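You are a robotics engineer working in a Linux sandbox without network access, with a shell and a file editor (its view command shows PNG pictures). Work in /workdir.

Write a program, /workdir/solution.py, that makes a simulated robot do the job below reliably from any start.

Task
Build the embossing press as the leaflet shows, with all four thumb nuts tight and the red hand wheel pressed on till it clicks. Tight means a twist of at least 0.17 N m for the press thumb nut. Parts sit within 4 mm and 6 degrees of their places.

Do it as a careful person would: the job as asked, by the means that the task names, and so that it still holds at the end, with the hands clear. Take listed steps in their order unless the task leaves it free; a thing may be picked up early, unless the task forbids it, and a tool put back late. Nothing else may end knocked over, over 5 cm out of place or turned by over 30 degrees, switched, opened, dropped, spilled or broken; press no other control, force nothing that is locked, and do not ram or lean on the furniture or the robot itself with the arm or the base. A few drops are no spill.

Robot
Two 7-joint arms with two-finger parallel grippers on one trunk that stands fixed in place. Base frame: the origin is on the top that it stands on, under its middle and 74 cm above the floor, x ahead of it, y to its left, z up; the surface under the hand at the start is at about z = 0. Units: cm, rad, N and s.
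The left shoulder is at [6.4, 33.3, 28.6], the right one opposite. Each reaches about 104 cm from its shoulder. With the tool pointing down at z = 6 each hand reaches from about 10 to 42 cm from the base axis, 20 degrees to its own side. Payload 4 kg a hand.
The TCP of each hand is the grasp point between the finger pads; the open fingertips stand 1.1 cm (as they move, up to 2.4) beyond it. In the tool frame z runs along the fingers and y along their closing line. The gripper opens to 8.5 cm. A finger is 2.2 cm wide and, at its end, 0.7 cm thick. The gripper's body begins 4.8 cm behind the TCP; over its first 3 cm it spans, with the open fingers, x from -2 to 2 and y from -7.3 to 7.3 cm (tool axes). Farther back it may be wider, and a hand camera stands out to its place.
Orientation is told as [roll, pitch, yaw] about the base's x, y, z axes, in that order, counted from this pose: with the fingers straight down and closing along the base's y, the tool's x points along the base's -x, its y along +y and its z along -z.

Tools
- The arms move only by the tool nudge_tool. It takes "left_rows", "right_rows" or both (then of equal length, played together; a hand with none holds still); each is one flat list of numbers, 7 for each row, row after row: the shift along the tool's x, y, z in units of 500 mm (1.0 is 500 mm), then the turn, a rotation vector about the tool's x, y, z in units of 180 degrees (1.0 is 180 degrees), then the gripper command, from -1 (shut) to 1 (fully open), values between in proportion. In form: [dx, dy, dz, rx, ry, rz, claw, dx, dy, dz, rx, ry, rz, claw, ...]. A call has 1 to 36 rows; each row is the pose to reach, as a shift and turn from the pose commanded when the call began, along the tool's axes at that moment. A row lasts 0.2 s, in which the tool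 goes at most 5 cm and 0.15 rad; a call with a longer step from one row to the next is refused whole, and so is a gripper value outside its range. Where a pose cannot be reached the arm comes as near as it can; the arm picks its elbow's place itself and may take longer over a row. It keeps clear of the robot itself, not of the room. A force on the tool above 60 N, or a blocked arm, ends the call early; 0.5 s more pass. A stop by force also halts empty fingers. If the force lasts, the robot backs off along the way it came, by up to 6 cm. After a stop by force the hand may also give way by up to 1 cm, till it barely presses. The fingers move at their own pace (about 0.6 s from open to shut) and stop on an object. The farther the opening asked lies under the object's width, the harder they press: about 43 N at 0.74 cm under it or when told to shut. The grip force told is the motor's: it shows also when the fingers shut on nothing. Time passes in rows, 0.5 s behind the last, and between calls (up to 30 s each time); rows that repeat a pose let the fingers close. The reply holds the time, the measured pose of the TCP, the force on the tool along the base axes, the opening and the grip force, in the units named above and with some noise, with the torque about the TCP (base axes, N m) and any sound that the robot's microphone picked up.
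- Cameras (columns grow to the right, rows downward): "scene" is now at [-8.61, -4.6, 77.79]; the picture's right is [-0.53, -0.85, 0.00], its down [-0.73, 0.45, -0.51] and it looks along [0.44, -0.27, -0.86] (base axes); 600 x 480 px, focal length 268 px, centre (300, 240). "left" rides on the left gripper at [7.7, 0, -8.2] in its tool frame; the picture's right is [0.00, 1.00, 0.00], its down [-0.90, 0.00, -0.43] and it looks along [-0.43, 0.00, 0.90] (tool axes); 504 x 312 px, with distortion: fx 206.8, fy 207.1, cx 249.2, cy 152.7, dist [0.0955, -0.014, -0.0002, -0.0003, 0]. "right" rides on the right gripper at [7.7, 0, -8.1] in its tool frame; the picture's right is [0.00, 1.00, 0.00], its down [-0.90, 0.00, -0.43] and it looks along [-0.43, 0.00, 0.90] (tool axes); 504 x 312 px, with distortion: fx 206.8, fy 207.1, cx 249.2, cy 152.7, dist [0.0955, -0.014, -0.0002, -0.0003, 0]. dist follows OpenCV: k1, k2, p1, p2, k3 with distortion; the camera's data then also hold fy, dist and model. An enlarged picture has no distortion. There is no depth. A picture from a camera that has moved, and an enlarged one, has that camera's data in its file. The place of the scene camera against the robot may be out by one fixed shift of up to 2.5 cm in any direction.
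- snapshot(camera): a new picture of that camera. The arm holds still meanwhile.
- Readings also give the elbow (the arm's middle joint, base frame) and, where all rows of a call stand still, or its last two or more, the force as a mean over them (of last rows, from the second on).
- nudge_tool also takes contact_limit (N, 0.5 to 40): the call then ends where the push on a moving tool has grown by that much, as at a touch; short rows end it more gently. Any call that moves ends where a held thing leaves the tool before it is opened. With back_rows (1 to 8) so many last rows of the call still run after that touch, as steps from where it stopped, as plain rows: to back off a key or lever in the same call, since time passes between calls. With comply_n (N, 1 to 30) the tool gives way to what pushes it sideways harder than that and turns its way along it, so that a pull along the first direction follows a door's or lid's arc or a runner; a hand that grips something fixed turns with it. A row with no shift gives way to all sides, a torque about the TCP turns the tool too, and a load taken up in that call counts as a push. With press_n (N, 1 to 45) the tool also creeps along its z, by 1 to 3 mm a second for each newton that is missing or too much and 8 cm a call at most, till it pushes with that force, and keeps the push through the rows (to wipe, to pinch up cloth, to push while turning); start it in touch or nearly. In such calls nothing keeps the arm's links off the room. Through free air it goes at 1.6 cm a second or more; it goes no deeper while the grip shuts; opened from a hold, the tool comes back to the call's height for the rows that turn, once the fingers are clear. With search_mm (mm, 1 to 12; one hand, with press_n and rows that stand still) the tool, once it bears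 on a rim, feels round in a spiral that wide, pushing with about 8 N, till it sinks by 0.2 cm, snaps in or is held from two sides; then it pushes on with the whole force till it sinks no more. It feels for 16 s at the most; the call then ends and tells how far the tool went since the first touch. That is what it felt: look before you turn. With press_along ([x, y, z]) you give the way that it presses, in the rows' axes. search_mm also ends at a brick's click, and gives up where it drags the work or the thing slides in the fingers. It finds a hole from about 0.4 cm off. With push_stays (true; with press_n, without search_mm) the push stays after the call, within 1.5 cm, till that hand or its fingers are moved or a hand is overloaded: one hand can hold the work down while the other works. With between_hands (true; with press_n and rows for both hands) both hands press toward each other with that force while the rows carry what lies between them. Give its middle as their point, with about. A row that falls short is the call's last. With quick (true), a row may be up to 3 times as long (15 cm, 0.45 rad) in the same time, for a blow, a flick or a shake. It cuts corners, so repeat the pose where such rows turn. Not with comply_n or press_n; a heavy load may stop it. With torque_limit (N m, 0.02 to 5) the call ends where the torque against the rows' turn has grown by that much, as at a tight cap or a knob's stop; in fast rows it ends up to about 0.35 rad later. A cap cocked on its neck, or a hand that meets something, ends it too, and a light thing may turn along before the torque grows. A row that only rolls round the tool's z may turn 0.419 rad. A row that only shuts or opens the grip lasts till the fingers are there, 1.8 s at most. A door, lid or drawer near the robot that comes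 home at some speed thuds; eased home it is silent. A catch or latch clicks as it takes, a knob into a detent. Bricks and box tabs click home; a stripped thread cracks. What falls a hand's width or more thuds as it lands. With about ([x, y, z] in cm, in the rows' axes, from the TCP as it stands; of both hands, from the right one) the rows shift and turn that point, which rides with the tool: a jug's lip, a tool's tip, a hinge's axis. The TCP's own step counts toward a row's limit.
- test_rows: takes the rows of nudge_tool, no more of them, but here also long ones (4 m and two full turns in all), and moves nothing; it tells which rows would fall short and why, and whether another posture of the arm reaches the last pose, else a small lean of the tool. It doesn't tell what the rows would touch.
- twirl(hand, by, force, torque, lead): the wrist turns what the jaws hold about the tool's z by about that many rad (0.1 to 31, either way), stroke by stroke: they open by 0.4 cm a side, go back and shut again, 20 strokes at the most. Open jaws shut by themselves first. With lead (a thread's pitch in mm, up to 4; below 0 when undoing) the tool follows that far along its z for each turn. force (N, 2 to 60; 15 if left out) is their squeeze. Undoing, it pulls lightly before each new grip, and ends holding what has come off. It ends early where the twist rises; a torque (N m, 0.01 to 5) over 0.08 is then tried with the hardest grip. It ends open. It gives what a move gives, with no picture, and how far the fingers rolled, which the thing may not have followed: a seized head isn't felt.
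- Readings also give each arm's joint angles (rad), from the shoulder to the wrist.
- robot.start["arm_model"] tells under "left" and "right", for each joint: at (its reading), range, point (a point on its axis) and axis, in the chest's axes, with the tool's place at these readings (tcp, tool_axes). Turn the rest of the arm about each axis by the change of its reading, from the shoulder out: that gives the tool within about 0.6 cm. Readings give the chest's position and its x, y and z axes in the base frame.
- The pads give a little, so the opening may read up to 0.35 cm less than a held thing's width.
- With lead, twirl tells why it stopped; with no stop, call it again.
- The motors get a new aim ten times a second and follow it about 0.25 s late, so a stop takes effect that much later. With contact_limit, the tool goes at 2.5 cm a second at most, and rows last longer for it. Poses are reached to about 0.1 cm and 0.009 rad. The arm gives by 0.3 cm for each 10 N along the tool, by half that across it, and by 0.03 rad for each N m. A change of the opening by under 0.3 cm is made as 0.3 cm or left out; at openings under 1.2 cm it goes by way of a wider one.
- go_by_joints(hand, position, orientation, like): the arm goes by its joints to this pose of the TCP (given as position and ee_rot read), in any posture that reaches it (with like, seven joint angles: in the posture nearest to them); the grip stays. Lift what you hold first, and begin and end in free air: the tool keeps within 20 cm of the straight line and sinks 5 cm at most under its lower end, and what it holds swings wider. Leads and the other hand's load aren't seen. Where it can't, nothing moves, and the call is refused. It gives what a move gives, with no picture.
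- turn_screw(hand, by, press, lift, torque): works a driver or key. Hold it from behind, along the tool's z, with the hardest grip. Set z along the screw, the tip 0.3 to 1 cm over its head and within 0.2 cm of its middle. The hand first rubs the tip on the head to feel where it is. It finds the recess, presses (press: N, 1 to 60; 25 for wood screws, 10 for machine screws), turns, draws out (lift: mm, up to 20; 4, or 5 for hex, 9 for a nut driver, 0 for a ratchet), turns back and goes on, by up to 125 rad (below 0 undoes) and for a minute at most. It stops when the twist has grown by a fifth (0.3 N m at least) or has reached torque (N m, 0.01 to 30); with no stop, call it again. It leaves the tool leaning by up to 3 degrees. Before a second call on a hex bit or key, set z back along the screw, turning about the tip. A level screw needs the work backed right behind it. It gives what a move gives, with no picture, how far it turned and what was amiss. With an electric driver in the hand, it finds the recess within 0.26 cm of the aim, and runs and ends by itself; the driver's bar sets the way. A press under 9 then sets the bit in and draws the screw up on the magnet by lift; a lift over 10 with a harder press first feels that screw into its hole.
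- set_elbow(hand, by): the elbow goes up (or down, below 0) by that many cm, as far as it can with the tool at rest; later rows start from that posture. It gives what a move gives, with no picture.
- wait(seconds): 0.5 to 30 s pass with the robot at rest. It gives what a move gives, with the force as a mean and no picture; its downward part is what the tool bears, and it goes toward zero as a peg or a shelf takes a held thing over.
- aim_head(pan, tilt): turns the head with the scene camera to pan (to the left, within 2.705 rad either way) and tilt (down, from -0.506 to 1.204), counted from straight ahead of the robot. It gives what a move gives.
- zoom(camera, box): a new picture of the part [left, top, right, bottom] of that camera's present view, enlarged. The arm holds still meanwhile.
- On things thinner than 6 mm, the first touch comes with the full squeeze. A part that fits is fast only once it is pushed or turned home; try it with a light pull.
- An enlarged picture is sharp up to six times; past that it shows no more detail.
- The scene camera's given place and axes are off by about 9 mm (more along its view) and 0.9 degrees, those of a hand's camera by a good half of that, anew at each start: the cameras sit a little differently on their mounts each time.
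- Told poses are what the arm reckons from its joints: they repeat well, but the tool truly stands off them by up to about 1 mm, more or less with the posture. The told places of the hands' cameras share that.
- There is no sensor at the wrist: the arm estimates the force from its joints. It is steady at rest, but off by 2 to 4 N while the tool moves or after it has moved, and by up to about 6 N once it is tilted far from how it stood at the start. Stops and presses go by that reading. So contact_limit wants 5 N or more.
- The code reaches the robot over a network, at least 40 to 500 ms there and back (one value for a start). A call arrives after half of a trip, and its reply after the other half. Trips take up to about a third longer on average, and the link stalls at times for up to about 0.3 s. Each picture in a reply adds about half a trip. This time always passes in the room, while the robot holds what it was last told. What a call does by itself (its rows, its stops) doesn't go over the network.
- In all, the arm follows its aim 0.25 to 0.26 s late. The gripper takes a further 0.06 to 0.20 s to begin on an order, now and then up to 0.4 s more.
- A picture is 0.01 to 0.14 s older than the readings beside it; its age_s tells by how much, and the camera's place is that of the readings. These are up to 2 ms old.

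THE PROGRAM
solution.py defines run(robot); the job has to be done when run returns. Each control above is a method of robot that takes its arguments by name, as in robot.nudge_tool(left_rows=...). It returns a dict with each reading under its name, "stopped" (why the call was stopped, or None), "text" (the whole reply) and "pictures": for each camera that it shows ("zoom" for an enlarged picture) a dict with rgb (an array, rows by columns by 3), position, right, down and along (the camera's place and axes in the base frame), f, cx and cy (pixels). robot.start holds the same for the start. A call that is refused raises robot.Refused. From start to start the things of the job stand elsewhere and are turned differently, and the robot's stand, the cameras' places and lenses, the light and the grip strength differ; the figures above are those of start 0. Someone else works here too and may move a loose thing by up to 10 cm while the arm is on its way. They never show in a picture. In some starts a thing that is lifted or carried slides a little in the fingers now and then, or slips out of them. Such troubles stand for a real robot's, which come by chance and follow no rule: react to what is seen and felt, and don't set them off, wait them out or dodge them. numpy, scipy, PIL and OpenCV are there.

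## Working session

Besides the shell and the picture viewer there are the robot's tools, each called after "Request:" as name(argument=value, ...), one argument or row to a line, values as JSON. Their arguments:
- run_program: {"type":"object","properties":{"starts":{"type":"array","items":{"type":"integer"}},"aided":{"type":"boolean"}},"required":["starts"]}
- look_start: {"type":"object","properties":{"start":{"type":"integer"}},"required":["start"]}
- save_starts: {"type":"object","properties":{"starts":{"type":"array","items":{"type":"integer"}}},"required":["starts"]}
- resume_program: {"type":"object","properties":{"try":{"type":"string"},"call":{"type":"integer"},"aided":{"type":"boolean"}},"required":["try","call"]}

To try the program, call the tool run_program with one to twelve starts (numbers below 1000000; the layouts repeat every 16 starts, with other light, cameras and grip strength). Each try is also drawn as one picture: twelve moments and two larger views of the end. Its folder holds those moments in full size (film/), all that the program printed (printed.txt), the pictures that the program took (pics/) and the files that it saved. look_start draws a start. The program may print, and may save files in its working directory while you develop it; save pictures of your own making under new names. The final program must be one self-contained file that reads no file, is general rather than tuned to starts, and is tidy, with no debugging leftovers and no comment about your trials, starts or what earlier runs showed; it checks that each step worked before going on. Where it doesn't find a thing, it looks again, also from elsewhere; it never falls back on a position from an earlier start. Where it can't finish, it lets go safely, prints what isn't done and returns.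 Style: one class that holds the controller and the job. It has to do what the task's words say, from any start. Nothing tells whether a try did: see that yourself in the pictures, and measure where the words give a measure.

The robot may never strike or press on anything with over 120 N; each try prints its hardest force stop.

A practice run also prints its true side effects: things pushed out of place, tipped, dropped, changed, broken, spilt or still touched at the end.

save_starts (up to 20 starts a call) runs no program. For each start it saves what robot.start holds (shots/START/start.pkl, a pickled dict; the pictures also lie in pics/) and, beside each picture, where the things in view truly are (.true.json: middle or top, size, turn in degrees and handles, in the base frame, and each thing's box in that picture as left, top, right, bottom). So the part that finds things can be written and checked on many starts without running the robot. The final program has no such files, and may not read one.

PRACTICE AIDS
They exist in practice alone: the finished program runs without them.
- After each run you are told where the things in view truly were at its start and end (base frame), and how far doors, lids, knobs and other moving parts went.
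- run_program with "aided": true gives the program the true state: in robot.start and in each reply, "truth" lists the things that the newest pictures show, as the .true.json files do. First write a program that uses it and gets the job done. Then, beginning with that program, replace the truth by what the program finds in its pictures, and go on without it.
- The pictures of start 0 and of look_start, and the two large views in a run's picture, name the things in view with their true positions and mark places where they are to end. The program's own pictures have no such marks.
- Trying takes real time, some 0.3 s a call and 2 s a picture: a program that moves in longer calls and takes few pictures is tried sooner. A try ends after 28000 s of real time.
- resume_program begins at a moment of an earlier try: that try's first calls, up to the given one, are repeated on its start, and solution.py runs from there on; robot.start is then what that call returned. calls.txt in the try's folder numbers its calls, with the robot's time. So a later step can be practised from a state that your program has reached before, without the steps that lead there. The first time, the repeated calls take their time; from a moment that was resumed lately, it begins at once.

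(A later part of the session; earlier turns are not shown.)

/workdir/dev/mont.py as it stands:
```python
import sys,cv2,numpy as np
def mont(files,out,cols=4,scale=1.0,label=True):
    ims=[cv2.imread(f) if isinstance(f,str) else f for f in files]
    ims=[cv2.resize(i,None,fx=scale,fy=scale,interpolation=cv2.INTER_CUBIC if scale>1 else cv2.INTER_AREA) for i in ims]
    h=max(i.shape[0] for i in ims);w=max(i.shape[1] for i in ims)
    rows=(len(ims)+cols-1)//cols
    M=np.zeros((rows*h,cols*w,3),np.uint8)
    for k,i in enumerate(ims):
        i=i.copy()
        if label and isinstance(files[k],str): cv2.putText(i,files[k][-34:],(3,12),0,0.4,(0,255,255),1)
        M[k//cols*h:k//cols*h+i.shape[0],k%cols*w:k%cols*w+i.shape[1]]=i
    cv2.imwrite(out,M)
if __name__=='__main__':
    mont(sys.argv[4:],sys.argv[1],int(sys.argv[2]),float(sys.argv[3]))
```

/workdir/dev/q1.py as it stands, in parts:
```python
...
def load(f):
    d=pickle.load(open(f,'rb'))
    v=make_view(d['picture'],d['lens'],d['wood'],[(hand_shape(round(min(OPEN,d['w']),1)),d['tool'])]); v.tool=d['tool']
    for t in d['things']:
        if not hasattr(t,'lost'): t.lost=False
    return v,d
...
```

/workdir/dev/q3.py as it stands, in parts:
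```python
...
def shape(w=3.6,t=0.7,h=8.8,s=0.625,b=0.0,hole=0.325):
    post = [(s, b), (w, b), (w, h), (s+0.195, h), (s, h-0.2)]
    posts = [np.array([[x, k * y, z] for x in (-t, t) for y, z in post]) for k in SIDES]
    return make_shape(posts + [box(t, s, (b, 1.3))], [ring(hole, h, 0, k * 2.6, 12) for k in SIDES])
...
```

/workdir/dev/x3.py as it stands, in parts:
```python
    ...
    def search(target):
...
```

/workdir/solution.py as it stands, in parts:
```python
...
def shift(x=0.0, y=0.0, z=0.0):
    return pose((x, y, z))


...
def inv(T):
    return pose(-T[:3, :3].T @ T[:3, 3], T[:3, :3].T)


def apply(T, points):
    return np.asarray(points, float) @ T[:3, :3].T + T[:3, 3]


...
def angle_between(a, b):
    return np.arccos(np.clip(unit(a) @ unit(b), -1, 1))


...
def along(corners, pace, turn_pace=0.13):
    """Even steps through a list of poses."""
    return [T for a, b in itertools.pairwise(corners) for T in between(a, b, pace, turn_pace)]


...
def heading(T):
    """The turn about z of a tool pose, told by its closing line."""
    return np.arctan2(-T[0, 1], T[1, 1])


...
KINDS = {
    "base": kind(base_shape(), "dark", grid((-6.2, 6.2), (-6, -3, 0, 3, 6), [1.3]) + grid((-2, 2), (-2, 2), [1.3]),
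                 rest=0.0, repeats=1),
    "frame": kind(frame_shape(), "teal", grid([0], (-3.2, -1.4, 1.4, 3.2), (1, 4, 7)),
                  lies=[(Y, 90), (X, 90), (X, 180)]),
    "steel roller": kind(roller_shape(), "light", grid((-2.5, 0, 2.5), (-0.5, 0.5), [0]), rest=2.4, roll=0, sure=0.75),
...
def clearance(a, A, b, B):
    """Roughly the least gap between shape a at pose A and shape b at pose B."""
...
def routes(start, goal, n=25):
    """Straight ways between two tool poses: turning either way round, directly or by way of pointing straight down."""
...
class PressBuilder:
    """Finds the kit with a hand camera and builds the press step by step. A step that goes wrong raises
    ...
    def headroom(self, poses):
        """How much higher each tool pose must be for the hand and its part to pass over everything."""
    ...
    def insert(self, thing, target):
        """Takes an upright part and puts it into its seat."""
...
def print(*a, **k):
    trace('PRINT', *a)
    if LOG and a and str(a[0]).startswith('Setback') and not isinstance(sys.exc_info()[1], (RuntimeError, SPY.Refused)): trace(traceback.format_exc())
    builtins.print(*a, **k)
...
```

```bash
cd /workdir; cat > dev/q25.py <<'E'
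import sys,pickle; sys.path.insert(0,'/workdir')
import numpy as np, solution as S
sys.modules['__main__'].__dict__.update({k:v for k,v in vars(S).items() if not k.startswith('__')})
from solution import *
d=pickle.load(open('runs/043_start124/state_0174.pkl','rb'))
v1=pickle.load(open('runs/043_start124/view_0178.pkl','rb')); v2=pickle.load(open('runs/043_start124/view_0188.pkl','rb'))
b=PressBuilder.__new__(PressBuilder); b.__dict__.update(d)
b.things=v2['things']; b.held=v2['held']; b.press=v2['press']
start=shift(z=1.5)@b.held.origin@inv(b.held.in_hand); goal=v2['tool']
np.set_printoptions(precision=2,suppress=True,linewidth=200)
print(start,goal,b.press.pose,b.held.origin,sep='\n')
for r,poses in enumerate(routes(start,goal)):
    needed,k=poses[:,2,3]+b.headroom(poses),np.arange(len(poses))
    poses[:,2,3]=(needed-2.5*np.maximum(np.abs(k[:,None]-k)-1,0)).max(axis=1)
    path=along([start,*poses,goal],3.0); print('route',r,len(path))
    for T in path:
        P=T@b.held.in_hand; c=apply(P,KINDS['bed'].shape.corners)
        print('  ',T[:3,3],f'{np.degrees(heading(T)):.0f} lean {np.degrees(angle_between(P[:3,2],Z)):.1f} low {c[:,2].min():.2f}', f'{clearance(KINDS["bed"].shape,P,KINDS["base"].shape,b.press.pose):.2f}', apply(inv(b.press.pose)@P,[0,-7.5,0]))
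    if r==1:break
E
python3 dev/q25.py
```

```text
[[ -0.97   0.12  -0.19  24.57]
 [  0.11   0.99   0.03 -19.83]
 [  0.2    0.    -0.98   5.07]
 [  0.     0.     0.     1.  ]]
[[  0.94  -0.28   0.18  40.67]
 [ -0.27  -0.96  -0.06 -43.52]
 [  0.19   0.01  -0.98  15.95]
 [  0.     0.     0.     1.  ]]
[[ -0.28   0.96   0.    34.46]
 [ -0.96  -0.28   0.   -41.79]
 [  0.     0.     1.     0.  ]
 [  0.     0.     0.     1.  ]]
[[  0.12  -0.99  -0.    31.13]
 [  0.99   0.12   0.   -20.62]
 [ -0.    -0.     1.     1.4 ]
 [  0.     0.     0.     1.  ]]
route 0 26
   [ 24.57 -19.83   5.17] -7 lean 0.0 low 3.00 5.00 [-20.62  -1.83   3.  ]
   [ 25.24 -20.82   5.17] 0 lean 0.0 low 3.00 5.00 [-21.57  -1.3    3.  ]
   [ 25.91 -21.8    5.17] 7 lean 0.0 low 3.00 5.00 [-22.45  -0.99   3.01]
   [ 26.58 -22.79   5.17] 15 lean 0.0 low 3.00 5.00 [-23.24  -0.87   3.01]
   [ 27.25 -23.78   5.17] 22 lean 0.1 low 3.00 5.00 [-23.93  -0.94   3.01]
   [ 27.93 -24.77   5.17] 29 lean 0.1 low 3.00 4.68 [-24.48  -1.17   3.02]
   [ 28.6  -25.75   5.17] 36 lean 0.1 low 3.00 3.72 [-24.88  -1.56   3.02]
   [ 29.27 -26.74   5.18] 43 lean 0.1 low 3.00 2.63 [-25.1   -2.08   3.02]
   [ 29.94 -27.73   5.18] 50 lean 0.1 low 3.00 2.38 [-25.14  -2.72   3.02]
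   [ 30.61 -28.71   5.18] 57 lean 0.1 low 3.00 2.15 [-24.98  -3.44   3.03]
   [ 31.28 -29.7    5.85] 64 lean 0.1 low 3.67 2.37 [-24.61  -4.22   3.7 ]
   [ 31.95 -30.69   8.35] 71 lean 0.2 low 6.17 4.45 [-24.03  -5.03   6.2 ]
   [ 32.62 -31.68  10.85] 78 lean 0.2 low 8.67 3.32 [-23.24  -5.85   8.71]
   [ 33.29 -32.66  13.35] 86 lean 0.2 low 11.17 2.86 [-22.22  -6.66  11.21]
   [ 33.96 -33.65  15.77] 93 lean 0.2 low 13.59 2.22 [-21.    -7.42  13.63]
   [ 34.64 -34.64  15.78] 100 lean 0.2 low 13.60 1.11 [-19.57  -8.11  13.64]
   [ 35.31 -35.62  15.78] 107 lean 0.2 low 13.60 1.01 [-17.95  -8.7   13.65]
   [ 35.98 -36.61  15.78] 114 lean 0.2 low 13.60 1.02 [-16.14  -9.17  13.65]
   [ 36.65 -37.6   15.78] 121 lean 0.3 low 13.60 1.00 [-14.17  -9.51  13.65]
   [ 37.32 -38.59  15.78] 128 lean 0.3 low 13.60 1.00 [-12.06  -9.68  13.66]
   [ 37.99 -39.57  15.78] 135 lean 0.3 low 13.60 1.01 [-9.82 -9.68 13.66]
   [ 38.66 -40.56  15.78] 142 lean 0.3 low 13.60 1.01 [-7.47 -9.48 13.66]
   [ 39.33 -41.55  15.78] 149 lean 0.3 low 13.59 1.01 [-5.05 -9.09 13.66]
   [ 40.   -42.53  15.78] 157 lean 0.3 low 13.59 1.01 [-2.58 -8.48 13.66]
   [ 40.67 -43.52  15.78] 164 lean 0.3 low 13.59 1.00 [-0.08 -7.66 13.66]
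   [ 40.67 -43.52  15.95] 164 lean 0.3 low 13.76 1.17 [-0.08 -7.66 13.83]
route 1 50
   [ 24.57 -19.83   5.76] -7 lean 0.0 low 3.59 5.00 [-20.62  -1.83   3.59]
   [ 24.91 -20.32   7.01] -11 lean 0.0 low 4.84 5.00 [-19.28  -1.23   4.84]
   [ 25.24 -20.82   8.26] -15 lean 0.0 low 6.09 5.00 [-17.93  -0.71   6.09]
   [ 25.58 -21.31   9.51] -19 lean 0.0 low 7.34 5.00 [-16.58  -0.25   7.35]
   [ 25.91 -21.8   10.76] -23 lean 0.0 low 8.59 5.00 [-15.23   0.15   8.6 ]
   [ 26.25 -22.3   12.01] -27 lean 0.0 low 9.84 5.00 [-13.89   0.47   9.85]
   [ 26.58 -22.79  13.26] -30 lean 0.0 low 11.09 4.68 [-12.57   0.73  11.1 ]
   [ 26.92 -23.28  14.51] -34 lean 0.0 low 12.34 3.49 [-11.25   0.93  12.35]
   [ 27.25 -23.78  15.76] -38 lean 0.1 low 13.59 3.31 [-9.96  1.06 13.6 ]
   [ 27.59 -24.27  15.76] -42 lean 0.1 low 13.59 2.58 [-8.69  1.13 13.6 ]
   [ 27.93 -24.77  15.76] -46 lean 0.1 low 13.59 1.62 [-7.46  1.14 13.61]
   [ 28.26 -25.26  15.76] -50 lean 0.1 low 13.59 1.00 [-6.25  1.09 13.61]
   [ 28.6  -25.75  15.76] -54 lean 0.1 low 13.59 1.00 [-5.08  0.98 13.61]
   [ 28.93 -26.25  15.76] -58 lean 0.1 low 13.59 1.00 [-3.96  0.82 13.61]
   [ 29.27 -26.74  15.76] -62 lean 0.1 low 13.59 1.00 [-2.88  0.62 13.61]
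   [ 29.6  -27.23  15.76] -66 lean 0.1 low 13.59 1.00 [-1.84  0.36 13.61]
   [ 29.94 -27.73  15.76] -70 lean 0.1 low 13.59 1.00 [-0.86  0.06 13.61]
   [ 30.27 -28.22  15.76] -74 lean 0.1 low 13.59 1.00 [ 0.07 -0.28 13.61]
   [ 30.61 -28.71  15.76] -78 lean 0.1 low 13.58 1.00 [ 0.94 -0.65 13.61]
   [ 30.94 -29.21  15.76] -82 lean 0.1 low 13.58 1.00 [ 1.76 -1.06 13.61]
   [ 31.28 -29.7   15.76] -86 lean 0.1 low 13.58 1.00 [ 2.51 -1.49 13.61]
   [ 31.62 -30.19  15.76] -90 lean 0.1 low 13.58 1.00 [ 3.2  -1.95 13.61]
   [ 31.95 -30.69  15.76] -94 lean 0.2 low 13.58 1.00 [ 3.83 -2.43 13.61]
   [ 32.29 -31.18  15.76] -98 lean 0.2 low 13.58 1.00 [ 4.39 -2.92 13.61]
   [ 32.62 -31.68  15.76] -102 lean 0.2 low 13.58 1.00 [ 4.88 -3.42 13.62]
   [ 32.96 -32.17  15.76] -106 lean 0.2 low 13.58 1.00 [ 5.31 -3.93 13.62]
   [ 33.29 -32.66  15.76] -109 lean 0.2 low 13.58 1.00 [ 5.67 -4.44 13.62]
   [ 33.63 -33.16  15.76] -113 lean 0.2 low 13.58 1.00 [ 5.97 -4.95 13.62]
   [ 33.96 -33.65  15.76] -117 lean 0.2 low 13.58 1.00 [ 6.19 -5.45 13.62]
   [ 34.3  -34.14  15.77] -121 lean 0.2 low 13.59 1.01 [ 6.35 -5.94 13.63]
   [ 34.64 -34.64  15.77] -125 lean 0.2 low 13.59 1.01 [ 6.45 -6.4  13.64]
   [ 34.97 -35.13  15.77] -129 lean 0.2 low 13.59 1.01 [ 6.48 -6.85 13.64]
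   [ 35.31 -35.62  15.77] -133 lean 0.2 low 13.59 1.01 [ 6.46 -7.27 13.64]
   [ 35.64 -36.12  15.78] -137 lean 0.2 low 13.59 1.01 [ 6.37 -7.67 13.64]
   [ 35.98 -36.61  15.78] -141 lean 0.2 low 13.60 1.01 [ 6.22 -8.02 13.65]
   [ 36.31 -37.1   15.78] -145 lean 0.2 low 13.60 1.01 [ 6.02 -8.34 13.65]
   [ 36.65 -37.6   15.78] -149 lean 0.3 low 13.60 1.01 [ 5.77 -8.62 13.65]
   [ 36.98 -38.09  15.78] -153 lean 0.3 low 13.60 1.01 [ 5.46 -8.85 13.65]
   [ 37.32 -38.59  15.78] -157 lean 0.3 low 13.60 1.01 [ 5.11 -9.04 13.66]
   [ 37.66 -39.08  15.78] -161 lean 0.3 low 13.60 1.01 [ 4.72 -9.17 13.66]
   [ 37.99 -39.57  15.78] -165 lean 0.3 low 13.60 1.00 [ 4.29 -9.25 13.66]
   [ 38.33 -40.07  15.78] -169 lean 0.3 low 13.60 1.00 [ 3.82 -9.27 13.66]
   [ 38.66 -40.56  15.78] -173 lean 0.3 low 13.60 1.00 [ 3.33 -9.23 13.66]
   [ 39.   -41.05  15.78] -177 lean 0.3 low 13.60 1.00 [ 2.8  -9.13 13.66]
   [ 39.33 -41.55  15.78] 179 lean 0.3 low 13.60 1.00 [ 2.25 -8.97 13.67]
   [ 39.67 -42.04  15.78] 175 lean 0.3 low 13.60 1.01 [ 1.69 -8.74 13.67]
   [ 40.   -42.53  15.78] 172 lean 0.3 low 13.60 1.01 [ 1.11 -8.45 13.67]
   [ 40.34 -43.03  15.78] 168 lean 0.3 low 13.60 1.01 [ 0.52 -8.09 13.67]
   [ 40.67 -43.52  15.78] 164 lean 0.3 low 13.59 1.01 [-0.08 -7.66 13.66]
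   [ 40.67 -43.52  15.95] 164 lean 0.3 low 13.76 1.17 [-0.08 -7.66 13.83]
```

```bash
cd /workdir/runs; sed -n 1,30p 043_start118/log.txt | cut -c1-220; cat ../src/d_vision.py
```

```text
   0    0.0 === 0 find the base cpu 1
   6    9.8 survey base=0.95
  24   46.4   calibration 6 [-0.43 -0.  0.4 -0.77 -1.91 -0.37] 0.0005
  24   46.4 === 1 find the parts cpu 5
  39   80.2 survey base=0.95 wheel=1.64 frame=1.12 top p=1.12 block=1.11 bed=1.07 steel=1.04 block=1.02 frame=0.96 nut=1.22 nut=1.19 die=0.76 nut=0.88 nut=0.86 drive=0.95
  39   80.2 find die [ 5.42 -72.95  1.4  -1.42  0. ]
  45   90.5   examine die [ 5.42 -72.95  1.4  -1.42  0. ] -> [ 6.15 -72.73  1.84 -90.16 61.39] trust 0.78 ev 177
  55  120.3   examine die [ 5.95 -72.85  2.8 -86.12 90. ] -> [ 5.7 -73.91  0.43  0.28 64.77] trust 0.85 ev 275
  55  120.3 found die [ 5.7 -73.91  0.43  0.28 64.77]
  55  120.3 find nut [33.88 -4.62 0.6 -0.  0. ]
  61  143.5   examine nut [33.88 -4.62 0.6 -0.  0. ] -> [33.86 -4.52 0.61 0.11 0. ] trust 1.13 ev 457
  61  143.5 found nut [ 33.86 -4.52  0.6 -20.59  0. ]
  61  143.5 find nut [28.05 -5.12 0.6 -0.  0. ]
  68  164.6   examine nut [28.05 -5.12 0.6 -0.  0. ] -> [28.06 -5.13 0.42 -0.18 0. ] trust 1.02 ev 373
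  68  164.6 found nut [ 28.06  -5.13  0.6 -159.68  0. ]
  68  164.6 station [ 36.  -36.48  0.  -96.62  0. ] 30.20 from [ 27.  -36.48  0.  -100.8   0. ]
  68  164.6 === 2 set up the base cpu 58
  72  180.8   recheck base trust [0.95] score 0.88 [0.02 0.03 0. ]
  78  193.3 take base 1.01 (0.94) lean 7.22 radial 26.17
  83  202.2   recheck base trust [0.99] score 0.95 [ 0.02 0.12 -0. ]
 102  246.2   calibration 6 [-0.42 0.  0.41 -0.76 -1.96 -0.29] 0.0005
 102  246.2 === 3 fit the frame cpu 62
 105  252.0   recheck frame trust [1.01 0.31] score 1.01 [-0.02 -0.03 0. ]
 111  262.4 take frame 7.20 (7.2) lean 0.11 radial 38.58
 114  270.0   track frame trust 1.09 sup [0.93] [ 0.02 -0.04 0.02 0.  -0.  -0. ]
 114  270.0   track press trust 1.06 sup [0.9] [ 0.  0.01 0.01 0.  -0.  0. ]
 119  287.9 # nudge_tool | the right : [0.11, -0.1, -7.98]
 120  288.9 lower frame False 1 9.12 1.14
 121  288.9   track frame trust 1.10 sup [0.94] [-0. -0. 0. 0. -0. -0.]
 121  288.9   track press trust 0.97 sup [0.84 0.84] [-0.02 0.02 -0.04 0.  0.  0. ]


# ---------------------------------------------------------------- vision: colours, edges and model fitting

BINS = 8


def ramp(x, zero, one):
    return np.clip((x - zero) / (one - zero), 0, 1)


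def log_colour(rgb):
    """Redness, yellowness and brightness."""
    r, g, b = np.moveaxis(np.log(cv2.GaussianBlur(rgb.astype(np.float32), (0, 0), 0.8) + 8), -1, 0)
    return np.stack([r - g, g - b, g], axis=-1)


def wood_colour(rgb):
    """The colour of the wooden top in a wide picture; it serves as the white balance."""
    c = log_colour(rgb).reshape(-1, 3)
    c = c[c[:, 2] > np.median(c[:, 2]) - 0.4]
    warmth = c[:, 0] + c[:, 1]
    return np.median(c[warmth > np.median(warmth)], axis=0)


def colour_maps(rgb, wood):
    u, v, light = np.moveaxis(log_colour(rgb) - wood + (0.15, 0.21, 0), -1, 0)
    grey = ramp(np.hypot(u, v), 0.19, 0.12)
    glare = ramp(rgb[..., :2].min(axis=-1).astype(float), 235, 248) * ramp(v, 0.0, 0.1)
    teal, dark = ramp(u, -0.12, -0.25), grey * ramp(light, 0.05, -0.2) * ramp(v, 0.04, 0.0)
    return {"teal": teal, "dark": dark, "dark or teal": np.maximum(dark, teal),
            "orange": ramp(u, 0.26, 0.35) * ramp(v, 0.08, 0.16) * ramp(v - u, 0.12, 0.02),
            "red": ramp(u, 0.22, 0.38) * ramp(v, 0.14, 0.06),
            "brass": np.maximum(ramp(v, 0.33, 0.48) * ramp(v - u, 0.15, 0.3), glare),
            "light": grey * ramp(light, -0.55, -0.25),
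            "black": grey * ramp(light, -0.4, -0.7),
            "wood": ramp(np.hypot(u - 0.16, v - 0.23), 0.19, 0.12)}


def camera_pose(picture):
    axes = Rotation.from_matrix(np.c_[picture["right"], picture["down"], picture["along"]]).as_matrix()
    return pose(picture["position"], axes)


def make_view(picture, lens, wood, screens=()):
    """A picture made ready for fitting. lens corrects the camera's told pose; screens are (shape, pose) in front."""
    rgb, told = np.asarray(picture["rgb"]), camera_pose(picture)
    tone = 16 * np.sqrt(cv2.GaussianBlur(rgb.astype(np.float32), (0, 0), 0.8) + 10)
    return Record(rgb=rgb, tone=tone, told=told, camera=told @ lens, f=picture["f"], screens=list(screens),
                  centre=np.array([picture["cx"], picture["cy"]]) - 0.5, size=np.array(rgb.shape[1::-1]),
                  colours=colour_maps(rgb, wood), edges={})


def project(view, points):
    p = apply(inv(view.camera), points)
    return p[..., :2] / np.maximum(p[..., 2:], 0.5) * view.f + view.centre


def ground_points(view, pixels, z):
    rays = np.c_[(pixels - view.centre) / view.f, np.ones(len(pixels))] @ view.camera[:3, :3].T
    return view.camera[:3, 3] + rays * (z - view.camera[2, 3]) / np.minimum(rays[:, 2:], -1e-3)


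def inside(view, pixels, margin=2):
    return ((pixels > margin) & (pixels < view.size - 1 - margin)).all(axis=-1)


def sample(image, pixels, *layer):
    x, y = (np.clip(pixels[..., k] + 0.5, 0, image.shape[-1 - k] - 1).astype(int) for k in (0, 1))
    return image[(*layer, y, x)]


def edge_maps(view, blur):
    """Edge strength by direction, spread over about blur pixels."""
    blur = int(np.clip(round(blur), 0, 12))
    if "fine" not in view.edges:
        gx, gy = (cv2.Sobel(view.tone, cv2.CV_32F, *d, scale=0.125) for d in ((1, 0), (0, 1)))
        xx, yy, xy = (gx * gx).sum(axis=2), (gy * gy).sum(axis=2), (gx * gy).sum(axis=2)
        size, doubled = np.maximum(np.sqrt(xx + yy) - 1.0, 0), np.arctan2(-2 * xy, yy - xx)
        view.edges["fine"] = [size / (size + 5) * np.maximum(np.cos(doubled - 2 * np.pi * k / BINS), 0) ** 2
                              for k in range(BINS)]
    if blur not in view.edges:
        disc = cv2.getStructuringElement(cv2.MORPH_ELLIPSE, (2 * (blur // 2) + 1,) * 2)
        maps = np.array([cv2.GaussianBlur(cv2.dilate(m, disc), (0, 0), 0.5 + blur / 2) for m in view.edges["fine"]])
        view.edges[blur] = maps - 0.5 * maps.mean(axis=0)
    return view.edges[blur]


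def facing(shape, index, eye):
    """Which edge points face an eye given in the shape's frame (one eye, or rows of them)."""
    a, b = (eye @ n[index].T > (n[index] * shape.points[index]).sum(axis=1) for n in (shape.n1, shape.n2))
    return np.where(shape.smooth[index], a != b, a | b)


def in_sight(view, points, blockers):
    seen = inside(view, project(view, points))
    for shape, T in [*blockers, *view.screens]:
        seen[seen] = ~hidden(shape, T, view.camera[:3, 3], points[seen])
    return seen


def visible_edges(view, shape, T, blockers):
    index = np.flatnonzero(facing(shape, slice(None), apply(inv(T), view.camera[:3, 3])))
    return index[in_sight(view, apply(T, shape.points[index]), [(shape, T), *blockers])]


def pose_scores(view, part, poses, index, core, blur):
    """How well the part, at each of the poses, explains the edges and colours of the view."""
    shape, maps, out = part.shape, edge_maps(view, blur), []
    points = np.r_[shape.points[index], shape.points[index] + shape.along[index], core].astype(np.float32)
    n = len(index)
    for chunk in np.array_split(inv(view.camera) @ poses, 1 + len(poses) * len(points) // 400000):
        p = points @ chunk[:, :3, :3].transpose(0, 2, 1).astype(np.float32) + chunk[:, None, :3, 3].astype(np.float32)
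        pixels = p[..., :2] / np.maximum(p[..., 2:], 0.5) * np.float32(view.f) + view.centre.astype(np.float32)
        run = pixels[:, n:2 * n] - pixels[:, :n]
        eyes = -np.einsum("nij,ni->nj", chunk[:, :3, :3], chunk[:, :3, 3])
        weight = np.hypot(run[..., 0], run[..., 1]) * facing(shape, index, eyes)
        direction = np.rint(np.arctan2(run[..., 1], run[..., 0]) * (BINS / np.pi)).astype(int) % BINS
        edge = sample(maps, pixels[:, :n], direction) * inside(view, pixels[:, :n])
        colour = sample(view.colours[part.colour], pixels[:, 2 * n:]).mean(axis=1) if len(core) else 1.0
        out.append((weight * edge).sum(axis=1) / (weight.sum(axis=1) + 1e-6) * (0.15 + 0.85 * colour))
    return np.concatenate(out)


def stepped(T, about, vectors):
    """The poses that T takes after steps (rows of shift and rotation) in the frame about."""
    steps = np.tile(np.eye(4), (len(vectors), 1, 1))
    steps[:, :3, :3], steps[:, :3, 3] = Rotation.from_rotvec(vectors[:, 3:]).as_matrix(), vectors[:, :3]
    return about @ steps @ inv(about) @ T


def search_pose(views, part, T, about, spread, blockers):
    """Coarse search near T by rounds of sampling; gives the best step, in units of spread."""
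    random = np.random.default_rng(0)
    radius = np.linalg.norm(apply(inv(about) @ T, part.shape.corners), axis=1).max()
    reach = max(spread[:2].max(), 0.6 * radius * spread[3:].max())
    prepared = []
    for view in views:
        index = random.permutation(visible_edges(view, part.shape, T, blockers))[:250]
        core = part.core[in_sight(view, apply(T, part.core), blockers)]
        prepared.append((view, index, core, reach * view.f / np.linalg.norm(view.camera[:3, 3] - T[:3, 3])))
    best, scale = np.zeros((1, 6)), 1.0
    while scale == 1 or scale * max(p[3] for p in prepared) > 0.7:
        tries = np.r_[best, best[random.integers(len(best), size=900)] + scale * random.normal(size=(900, 6))]
        poses = stepped(T, about, tries * spread)
        score = sum(pose_scores(view, part, poses, index, core, 0.5 * scale * pixels)
                    for view, index, core, pixels in prepared)
        best = tries[np.argsort(-score * np.exp(-0.006 * (tries ** 2).sum(axis=1)))[:30]]
        scale *= 0.4
    return best[0]


def match_edges(view, shape, T, index, reach):
    """For edge points of a shape: their picture normals, how far along them an edge lies, its strength, a weight."""
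    pixels = project(view, apply(T, shape.points[index]))
    run = project(view, apply(T, shape.points[index] + shape.along[index])) - pixels
    tangent = unit(run)
    normal = tangent[:, ::-1] * (1, -1)
    steps = np.arange(-int(reach) - 3, int(reach) + 4)
    profile = 0
    for side in (-1.5, 0, 1.5):
        at = (pixels[:, None] + steps[:, None] * normal[:, None] + side * tangent[:, None]).astype(np.float32)
        profile = profile + cv2.remap(view.tone, at[..., 0], at[..., 1], cv2.INTER_LINEAR,
                                      borderMode=cv2.BORDER_REPLICATE)
    slope = np.linalg.norm(profile[:, 2:] - profile[:, :-2], axis=2) / 6
    before, middle, after, steps = slope[:, :-2], slope[:, 1:-1], slope[:, 2:], steps[2:-2]
    merit = np.sqrt(middle) * (middle >= before) * (middle > after) * np.exp(-0.5 * (steps / (0.6 * reach)) ** 2)
    pick = np.arange(len(index)), merit.argmax(axis=1)
    a, b, c = before[pick], middle[pick], after[pick]
    offset = steps[pick[1]] + np.clip(0.5 * (a - c) / np.minimum(a - 2 * b + c, -1e-6), -0.5, 0.5)
    return normal, offset, ramp(b, 1.0, 6.0) * (merit[pick] > 0), np.minimum(np.linalg.norm(run, axis=1), 8)


def fit_pose(views, part, T, spread, about=None, blockers=(), search=True):
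    """Fits the part's pose, expected within spread (three shifts, three turns in the frame about) of T.
    support is the share of its edges that were found; score and trust weigh in the colour, much and a little, and
    are about 1 for a clear sighting; evidence also grows with the length of the edges."""
    shape, start = part.shape, T
    spread = np.maximum(np.array(spread, float), 1e-5)
    about = pose(apply(T, part.core.mean(axis=0))) if about is None else about
    x = search_pose(views, part, T, about, spread, blockers) if search else np.zeros(6)
    for round_, reach in enumerate((5, 4, 3, 2.5, 2, 2)):
        poses = stepped(start, about, np.r_[[x], x + 0.01 * np.eye(6)] * spread)
        T = poses[0]
        if round_ % 3 == 0:
            edges = [visible_edges(view, shape, T, blockers) for view in views]
        rows = []
        for view, index in zip(views, edges):
            if len(index):
                normal, *found = match_edges(view, shape, T, index, reach)
                pixels = np.array([project(view, apply(P, shape.points[index])) for P in poses])
                rows.append(np.column_stack([((pixels[1:] - pixels[0]) * normal).sum(axis=2).T / 0.01, *found]))
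        if not rows:
            return Record(pose=start, support=0.0, score=0.0, trust=0.0, evidence=0.0, step=np.zeros(6))
        rows = np.vstack(rows)
        J, (offset, strength, length) = rows[:, :6], rows[:, 6:].T
        dx = np.zeros(6)
        for _ in range(5):
            weight = strength * length / 25 / (1 + ((offset - J @ dx) / (0.35 * reach)) ** 2) ** 1.5
            dx = np.linalg.solve((J.T * weight) @ J + np.eye(6), (J.T * weight) @ offset - x)
        x = x + dx
    T = stepped(start, about, x[None] * spread)[0]
    support = (length * strength * np.exp(-0.5 * ((offset - J @ dx) / 1.5) ** 2)).sum() / length.sum()
    core = apply(T, part.core)
    colours = np.concatenate([sample(view.colours[part.colour], project(view, core[in_sight(view, core, blockers)]))
                              for view in views])
    colour = colours.mean() if len(colours) else 0.5
    return Record(pose=T, support=support, score=support * (0.15 + 0.85 * colour) / part.sure,
                  trust=support * (0.6 + 0.4 * colour) / part.sure,
                  evidence=length.sum() * (support * (0.6 + 0.4 * colour) / part.sure - 0.55), step=x * spread)


def track(views, part, T, spread, about=None, blockers=(), wide=None):
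    """Fits a part close to where it was; a pose in the wide range is taken only if it fits much better."""
    best = fit_pose(views, part, T, spread, about, blockers, search=False)
    for scope, lead in ((spread, 1.05), (wide or 4 * np.array(spread), 1.22)):
        if best.support < 0.92 / lead:
            fit = fit_pose(views, part, T, scope, about, blockers)
            best = fit if fit.support > lead * best.support else best
    return best


def spot(view, part, rest, area, count):
    """The likeliest places of a part anywhere in the view. rest is its pose on the origin; area tests places."""
    random = np.random.default_rng(0)
    middle = apply(rest, part.core.mean(axis=0))
    radius = np.linalg.norm(apply(rest, part.shape.corners) - middle, axis=1).max()
    pitch = np.clip(0.13 * radius, 0.3, 0.9)
    pixels_per_cm = view.f / (view.camera[2, 3] - middle[2])
    stride = max(1.0, pitch * pixels_per_cm)
    pixels = np.stack(np.meshgrid(*(np.arange(0, n - 1, stride) for n in view.size)), axis=-1).reshape(-1, 2)
    near_colour = cv2.GaussianBlur(view.colours[part.colour].astype(np.float32), (0, 0), 0.3 * radius * pixels_per_cm)
    places = ground_points(view, pixels[sample(near_colour, pixels) > 0.15], middle[2])
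    places = places[area(places)]
    places = places[in_sight(view, places, [])]
    if not len(places):
        return []
    repeats = part.repeats if abs(rest[2, 2]) > 0.99 else 1
    yaws = np.arange(0, 2 * np.pi / repeats, 1.3 * pitch / radius) if repeats else [0.0]
    poses = np.tile([turn(Z, yaw) @ shift(*-middle) @ rest for yaw in yaws], (len(places), 1, 1))
    poses[:, :3, 3] += np.repeat(places, len(yaws), axis=0)
    core = part.core @ poses[:, :3, :3].transpose(0, 2, 1) + poses[:, None, :3, 3]
    poses = poses[sample(view.colours[part.colour], project(view, core)).mean(axis=1) > 0.5]
    if not len(poses):
        return []
    outline = np.unique(np.concatenate([visible_edges(view, part.shape, T, []) for T in random.choice(poses, 6)]))
    outline = random.permutation(outline)
    for points, keep in ((60, 3000), (300, 400)):
        poses = poses[np.argsort(-pose_scores(view, part, poses, outline[:points], part.core, stride))[:keep]]
    found = []
    while len(poses) and len(found) < count:
        found.append(fit_pose([view], part, poses[0], (pitch, pitch, 0, 0, 0, pitch / radius * (len(yaws) > 1))))
        turned = (poses[:, :3, :2] * poses[0, :3, :2]).sum(axis=1).min(axis=1) < 0.8
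        poses = poses[turned | (apart(poses[:, :3, 3], poses[0, :3, 3]) > min(radius, 3.0))]
    return sorted(found, key=lambda fit: -fit.score)


def spot_tumbled(views, part, near, blockers, count):
    """The likeliest poses of a part over a place, at any height and turned any way, as views from two sides show it."""
    random, core = np.random.default_rng(0), part.core - part.core.mean(axis=0)
    radius = np.linalg.norm(core, axis=1).max()
    places = near * (1, 1, 0) + random.uniform((-1, -1, 0), 1, (40000, 3)) * (4 + radius / 2, 4 + radius / 2, 14)
    for shape, T in blockers:
        places = places[depth_in(shape.solids, apply(inv(T), places)) < -0.2]
    colour = np.ones(len(places))
    for view in views:
        blur = 0.5 * radius * view.f / np.linalg.norm(view.camera[:3, 3] - near)
        colour *= sample(cv2.GaussianBlur(view.colours[part.colour].astype(np.float32), (0, 0), blur),
                         project(view, places)) * in_sight(view, places, blockers)
    places = places[np.argsort(-colour)[:int(40 + 25 * radius ** 2)]]
    poses = np.tile(np.eye(4), (100000, 1, 1))
    poses[:, :3, :3] = Rotation.random(len(poses), random).as_matrix()
    poses[:, :3, 3] = random.choice(places, len(poses)) + random.normal(0, 0.2, (len(poses), 3))
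    points = core @ poses[:, :3, :3].swapaxes(1, 2) + poses[:, None, :3, 3]
    colour = sum(sample(view.colours[part.colour], project(view, points)).mean(axis=1) for view in views)
    poses = poses[np.argsort(-colour)[:20000]] @ pose(-part.core.mean(axis=0))
    edges = random.permutation(len(part.shape.points))
    pixels = radius * views[0].f / np.linalg.norm(views[0].camera[:3, 3] - near)
    for points, keep in ((160, 2000), (900, count)):
        score = sum(pose_scores(view, part, poses, edges[:points], part.core, 0.25 * pixels) for view in views)
        poses = poses[np.argsort(-score)[:keep]]
    return [fit_pose(views, part, T, (0.3, 0.3, 0.4, 0.15, 0.15, 0.15) + 0.06 * radius * np.r_[1, 1, 1, 0, 0, 0],
                     blockers=blockers) for T in poses]


def label_evidence(view, T):
    """Above zero if the label's place on a base at T is warmer in colour than the plate beside it."""
    warmth, tones = log_colour(view.rgb)[..., :2].sum(axis=-1), []
    for x in (np.linspace(-3, 3, 9), (-5.6, -4.6, 4.6, 5.6)):
        points = apply(T, grid(x, (-5.8, -6.55), [1.4]))
        points = points[in_sight(view, points, [(KINDS["base"].shape, T)])]
        if len(points) < 4:
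            return 0.0
        tones.append(np.median(sample(warmth, project(view, points))))
    return tones[0] - tones[1] - 0.08


def star_evidence(views, T):
    """Above zero if stars show on the upper face of a die at T, below zero if that face is seen to be plain."""
    strengths = []
    for view in views:
        index = visible_edges(view, STARS, T, [])
        index = index[STARS.points[index, 2] > 0.42]
        if len(index) > 100:
            strengths.append(match_edges(view, STARS, T, index, 2)[2].mean())
    return max(strengths) - 0.3 if strengths else 0.0


def calibration(sightings):
    """The correction of the hand camera's told pose, from rounds of (told pose, base pose as the camera saw it)."""
    marks = np.r_[grid((-7, 7), (-7, 7), [1.4]), [(x, y, ROD_TOP) for x, y in RODS]]

    def bearings(T):
        p = apply(T, marks)
        return (p[:, :2] / p[:, 2:]).ravel()

    def errors(x):
        misses = [bearings(inv(told @ step(x[:6])) @ flat(*place[:2], 0, place[2])) - bearings(seen)
                  for place, views in zip(x[6:].reshape(-1, 3), sightings) for told, seen in views]
        return np.r_[np.concatenate(misses) / 0.002, x[:3] / 0.6, x[3:6] / 0.02]

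    first = [told @ seen for told, seen in (views[0] for views in sightings)]
    guess = np.r_[np.zeros(6), np.ravel([(*T[:2, 3], yaw_of(T)) for T in first])]
    x = least_squares(errors, guess, loss="soft_l1", x_scale="jac").x
    return step(x[:6]), flat(*x[-3:-1], 0, x[-1]), np.median(np.abs(errors(x))) * 0.002
```

```bash
cd /workdir/runs/043_start118; ls fit_00[0-5]*; python3 ../../dev/mont.py /workdir/dev/m.png 3 0.9 fit_0027.jpg fit_0030.jpg fit_0033.jpg fit_0036.jpg fit_0039.jpg fit_0055.jpg
```

```text
fit_0006.jpg
fit_0009.jpg
fit_0012.jpg
fit_0015.jpg
fit_0018.jpg
fit_0021.jpg
fit_0024.jpg
fit_0027.jpg
fit_0030.jpg
fit_0033.jpg
fit_0036.jpg
fit_0039.jpg
fit_0042.jpg
fit_0045.jpg
fit_0049.jpg
fit_0052.jpg
fit_0055.jpg
fit_0058.jpg
```

View /workdir/dev/m.png

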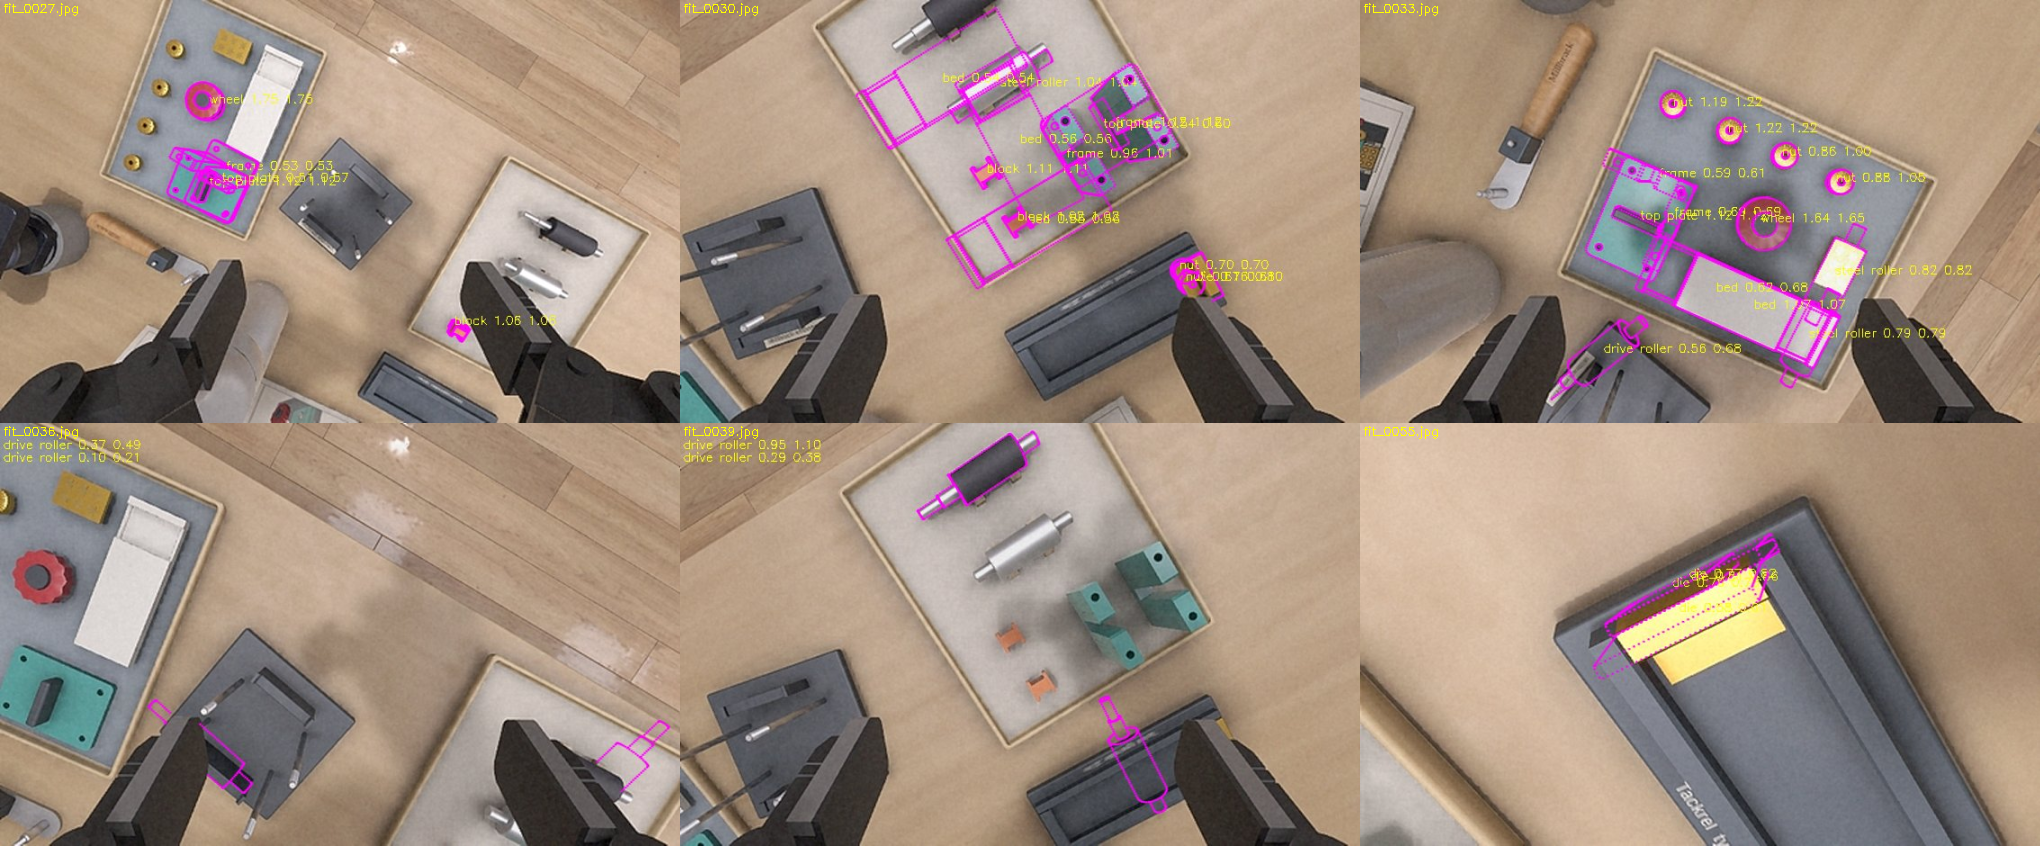

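```bash
cd /workdir/runs; ls | tail -100 | tr '\n' ' '; echo; python3 - <<'E'
import glob,re,collections
rows=collections.defaultdict(list)
for f in sorted(glob.glob('0[234]*_start*/log.txt')):
    if int(f[:3])<26: continue
    L=open(f).read().splitlines()
    for i,l in enumerate(L):
        m=re.search(r'examine (.+?) \[.*-> \[(.*)\] trust ([\d.]+) ev (-?\d+)',l)
        if m:
            v=list(map(float,m[2].split())); last=i+1<len(L) and 'found' in L[i+1]
            rows[m[1]].append((float(m[3]),int(m[4]),round(v[4]),last,f[:-8]))
for k,v in rows.items():
    print(k,len(v)); print('   ',' '.join(f"{t:.2f}/{e}/{a}{'*' if last else ''}" for t,e,a,last,f in sorted(v) if 0.72<t<0.97))
E
```

```text
018_start1 019_start48 019_start49 019_start50 019_start51 019_start52 019_start53 019_start54 019_start55 020_start56 020_start57 020_start58 020_start59 020_start60 020_start61 020_start62 020_start63 020_start64 020_start65 020_start66 020_start67 021_start60 022_start57 022_start61 022_start65 022_start67 023_start68 023_start69 023_start70 023_start71 023_start72 023_start73 023_start74 023_start75 024_start70 024_start76 024_start77 024_start78 024_start79 024_start80 024_start81 024_start82 025_start79 026_start76 027_start82 028_start77 029_start70 030_start83 030_start84 030_start85 030_start86 030_start87 030_start88 030_start89 030_start90 031_start84 032_start70 033_start81 034_start76 035_start91 035_start92 035_start93 035_start94 035_start95 035_start96 036_start95 037_start94 038_start100 038_start101 038_start102 038_start103 038_start104 038_start105 038_start106 038_start107 038_start108 038_start97 038_start98 038_start99 039_start106 040_start106 041_start106 042_start109 042_start110 042_start111 042_start112 042_start116 042_start122 043_start109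 043_start110 043_start113 043_start114 043_start115 043_start117 043_start118 043_start119 043_start120 043_start121 043_start123 043_start124 
frame 46
    
block 82
    0.74/27/67* 0.74/247/55 0.75/249/53 0.75/251/53 0.75/267/90* 0.76/11/99 0.76/25/66 0.76/152/4* 0.76/200/52 0.76/251/55 0.76/262/56 0.76/273/58 0.77/262/53 0.77/273/52* 0.77/276/54 0.77/279/53 0.77/280/53 0.77/280/53* 0.77/280/53* 0.78/275/53 0.79/128/51* 0.79/267/59 0.79/269/53 0.79/288/56 0.79/293/55* 0.80/272/53* 0.80/283/54 0.80/312/55 0.80/335/56 0.80/363/90* 0.80/364/90* 0.81/344/71* 0.81/382/88* 0.82/4/21* 0.82/326/57 0.82/338/53* 0.83/259/1* 0.84/305/0* 0.85/331/2* 0.85/357/54* 0.86/360/0* 0.87/299/15* 0.88/364/0* 0.88/386/4* 0.88/461/90* 0.88/485/92* 0.89/354/0* 0.89/374/3* 0.90/371/0* 0.91/390/1* 0.92/414/4* 0.92/415/2* 0.94/416/1* 0.94/440/0*
nut 26
    0.73/81/63
die 60
    0.73/137/75 0.76/150/76 0.76/159/65 0.78/177/61 0.79/213/113 0.81/247/114 0.85/275/65* 0.87/302/114* 0.88/377/2* 0.89/347/2* 0.89/397/1 0.89/400/0 0.90/410/0 0.91/422/0 0.91/422/0 0.91/428/0 0.93/438/0 0.94/467/2* 0.95/366/5* 0.96/350/5* 0.96/435/0* 0.96/445/2* 0.96/455/0* 0.96/467/11* 0.96/497/2*
drive roller 40
    
bed 30
    0.96/1038/0*
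top plate 8
    
steel roller 38
    0.93/362/111 0.94/307/81* 0.94/370/82 0.95/353/75* 0.96/383/86*
base 54
    0.73/971/0 0.76/989/0 0.79/1081/0 0.83/1374/0 0.89/1449/0* 0.94/1752/0* 0.95/1250/0* 0.95/1996/0*
wheel 2
    0.80/227/30*
```

```bash
cd /workdir/runs; grep -h "survey .*wheel" 0[34]*_start*/log.txt | cut -c13-220 | sed 's/survey //; s/top p/top/' | tail -45
```

```text
base=1.01 wheel=1.73 top=1.11 frame=1.08 bed=1.06 block=1.04 die=0.98 steel=0.96 block=0.95 frame=0.94 drive=0.92 nut=1.22 nut=1.15 nut=1.07 nut=1.07
base=1.05 wheel=1.75 top=1.12 frame=1.10 bed=1.03 frame=1.03 block=1.01 steel=0.97 block=0.97 nut=1.20 die=0.84 drive=0.81 nut=1.07 nut=1.03 nut=0.91
base=0.92 wheel=1.74 top=1.10 steel=1.09 frame=1.05 drive=1.05 block=1.02 block=1.01 bed=1.00 nut=1.28 frame=0.97 nut=1.18 nut=1.16 nut=1.01 die=1.00
base=1.03 wheel=1.69 top=1.11 bed=1.03 frame=1.03 block=1.02 die=0.99 block=0.99 frame=0.95 nut=1.22 steel=0.89 nut=1.18 nut=1.05 nut=0.98 drive=0.79
base=0.94 wheel=1.75 top=1.12 frame=1.08 block=1.07 block=1.06 steel=1.04 bed=1.04 frame=0.99 nut=1.25 nut=1.16 drive=0.79 nut=1.07 nut=0.77 die=1.00
base=0.99 wheel=1.70 top=1.13 frame=1.10 bed=1.04 frame=1.03 block=1.02 block=1.00 steel=0.99 nut=1.22 nut=1.21 die=0.90 nut=1.08 nut=1.07 drive=0.73
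base=0.99 wheel=1.75 top=1.10 steel=1.09 block=1.07 frame=1.06 block=1.04 frame=1.02 bed=1.00 nut=1.26 nut=1.23 nut=1.22 drive=0.86 nut=0.95 die=0.85
base=0.95 wheel=1.70 top=1.10 steel=1.10 frame=1.06 frame=1.05 block=1.03 bed=1.03 block=0.96 nut=1.17 nut=1.15 die=0.77 nut=1.00 nut=0.93 drive=1.07
base=0.95 wheel=1.76 top=1.12 block=1.10 frame=1.09 steel=1.06 bed=1.05 block=1.03 die=1.01 frame=1.00 nut=1.25 nut=1.17 drive=0.81 nut=1.07 nut=0.98
base=1.03 wheel=1.75 steel=1.13 top=1.09 frame=1.05 block=1.04 block=1.02 bed=0.98 nut=1.28 frame=0.94 drive=0.88 nut=1.08 nut=1.02 nut=1.01 die=1.01
base=1.00 wheel=1.73 steel=1.17 top=1.10 frame=1.07 frame=1.02 bed=1.02 block=1.02 block=1.00 nut=1.29 drive=0.95 nut=1.24 nut=1.21 die=0.82 nut=1.06
base=1.01 wheel=1.71 top=1.13 frame=1.11 steel=1.03 block=1.02 frame=1.01 bed=0.99 block=0.98 nut=1.23 nut=1.22 nut=1.15 nut=1.10 drive=0.70 die=1.03
base=1.01 wheel=1.77 top=1.09 steel=1.07 block=1.07 block=1.05 frame=1.05 frame=1.01 bed=1.00 nut=1.27 nut=1.27 drive=0.94 nut=1.20 nut=1.04 die=0.70
base=1.08 wheel=1.75 top=1.10 block=1.09 frame=1.09 steel=1.07 frame=1.02 block=1.02 die=1.01 nut=1.30 bed=0.99 nut=1.24 nut=1.24 drive=0.87 nut=1.13
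base=1.05 wheel=1.73 top=1.11 frame=1.09 steel=1.02 bed=1.02 frame=1.00 nut=1.25 nut=1.24 die=0.88 nut=1.17 nut=1.15 block=1.08 block=1.03 drive=0.75
base=1.04 wheel=1.74 steel=1.13 top=1.11 frame=1.06 frame=1.04 block=1.03 drive=0.99 bed=0.98 block=0.98 nut=1.27 die=0.74 nut=0.98 nut=0.94 nut=0.83
base=1.04 wheel=1.68 top=1.14 steel=1.10 frame=1.07 bed=1.04 frame=1.03 block=1.02 nut=1.17 nut=1.10 nut=1.07 drive=0.77 block=0.75 nut=1.01 die=1.02
base=0.95 wheel=1.70 top=1.14 frame=1.11 bed=1.06 block=1.06 block=1.05 steel=1.04 frame=1.04 die=0.97 nut=1.19 nut=1.17 nut=1.10 drive=0.71 nut=0.94
base=1.02 wheel=1.77 top=1.09 block=1.06 frame=1.06 steel=1.05 block=1.03 frame=1.02 die=1.00 nut=1.29 bed=0.98 drive=0.96 nut=1.15 nut=1.07 nut=1.05
base=0.79 wheel=1.66 top=1.09 bed=1.05 frame=1.02 frame=1.02 block=0.99 die=0.99 block=0.96 nut=1.25 nut=1.20 steel=0.88 drive=0.88 nut=1.12 nut=1.03
base=1.05 wheel=1.74 top=1.11 frame=1.09 steel=1.08 block=1.06 block=1.05 frame=1.02 bed=1.01 nut=1.26 nut=1.24 nut=1.24 nut=1.22 die=0.86 drive=0.80
base=1.05 wheel=1.74 drive=1.13 steel=1.12 top=1.11 frame=1.05 frame=1.05 block=0.99 block=0.98 bed=0.98 nut=1.27 die=0.73 nut=0.94 nut=0.93 nut=0.87
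base=1.04 wheel=1.69 top=1.14 steel=1.12 frame=1.08 bed=1.03 frame=1.03 block=1.02 nut=1.19 nut=1.14 nut=1.13 block=0.78 nut=1.05 drive=0.75 die=1.01
base=1.07 wheel=1.74 top=1.14 steel=1.08 frame=1.08 block=1.05 frame=1.04 block=1.03 bed=1.00 nut=1.23 nut=1.21 drive=0.88 nut=1.13 nut=1.08 die=0.96
base=0.90 wheel=1.62 steel=1.18 block=1.11 top=1.09 frame=1.09 frame=1.04 block=1.04 bed=0.96 nut=1.26 nut=1.24 nut=1.22 nut=1.19 die=0.85 drive=0.82
base=1.03 wheel=1.74 top=1.13 bed=1.06 frame=1.05 drive=1.02 block=1.02 die=0.98 frame=0.98 block=0.98 steel=0.94 nut=1.17 nut=1.15 nut=1.08 nut=1.08
base=0.98 wheel=1.77 top=1.09 steel=1.07 frame=1.04 nut=1.30 frame=0.99 block=0.99 bed=0.94 block=0.93 nut=1.19 nut=1.06 nut=0.96 die=1.03 drive=0.83
base=0.95 wheel=1.64 frame=1.12 top=1.12 block=1.11 bed=1.07 steel=1.04 block=1.02 frame=0.96 nut=1.22 nut=1.19 die=0.76 nut=0.88 nut=0.86 drive=0.95
base=1.02 wheel=1.68 frame=1.07 steel=1.05 frame=1.05 top=1.04 bed=1.04 nut=1.24 drive=0.80 nut=1.03 nut=1.03 nut=1.02 die=0.98 block=1.04 block=1.01
base=0.98 wheel=1.73 top=1.12 bed=1.05 frame=1.04 frame=1.01 block=1.01 die=1.01 block=1.01 steel=0.97 drive=0.89 nut=1.11 nut=1.10 nut=0.97 nut=0.89
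base=0.92 wheel=1.73 top=1.10 block=1.10 steel=1.10 frame=1.09 block=1.05 bed=1.03 drive=1.00 nut=1.27 nut=1.24 nut=1.21 frame=0.89 nut=1.10 die=0.82
base=1.03 wheel=1.76 top=1.12 steel=1.07 frame=1.06 frame=1.02 bed=0.96 nut=1.25 nut=1.21 nut=1.19 drive=0.79 nut=1.06 block=1.06 block=1.00 die=0.99
base=1.02 wheel=1.75 steel=1.13 top=1.10 frame=1.09 block=1.08 block=1.06 frame=1.03 bed=1.01 nut=1.29 die=0.91 nut=1.19 nut=1.14 nut=1.08 drive=0.71
```

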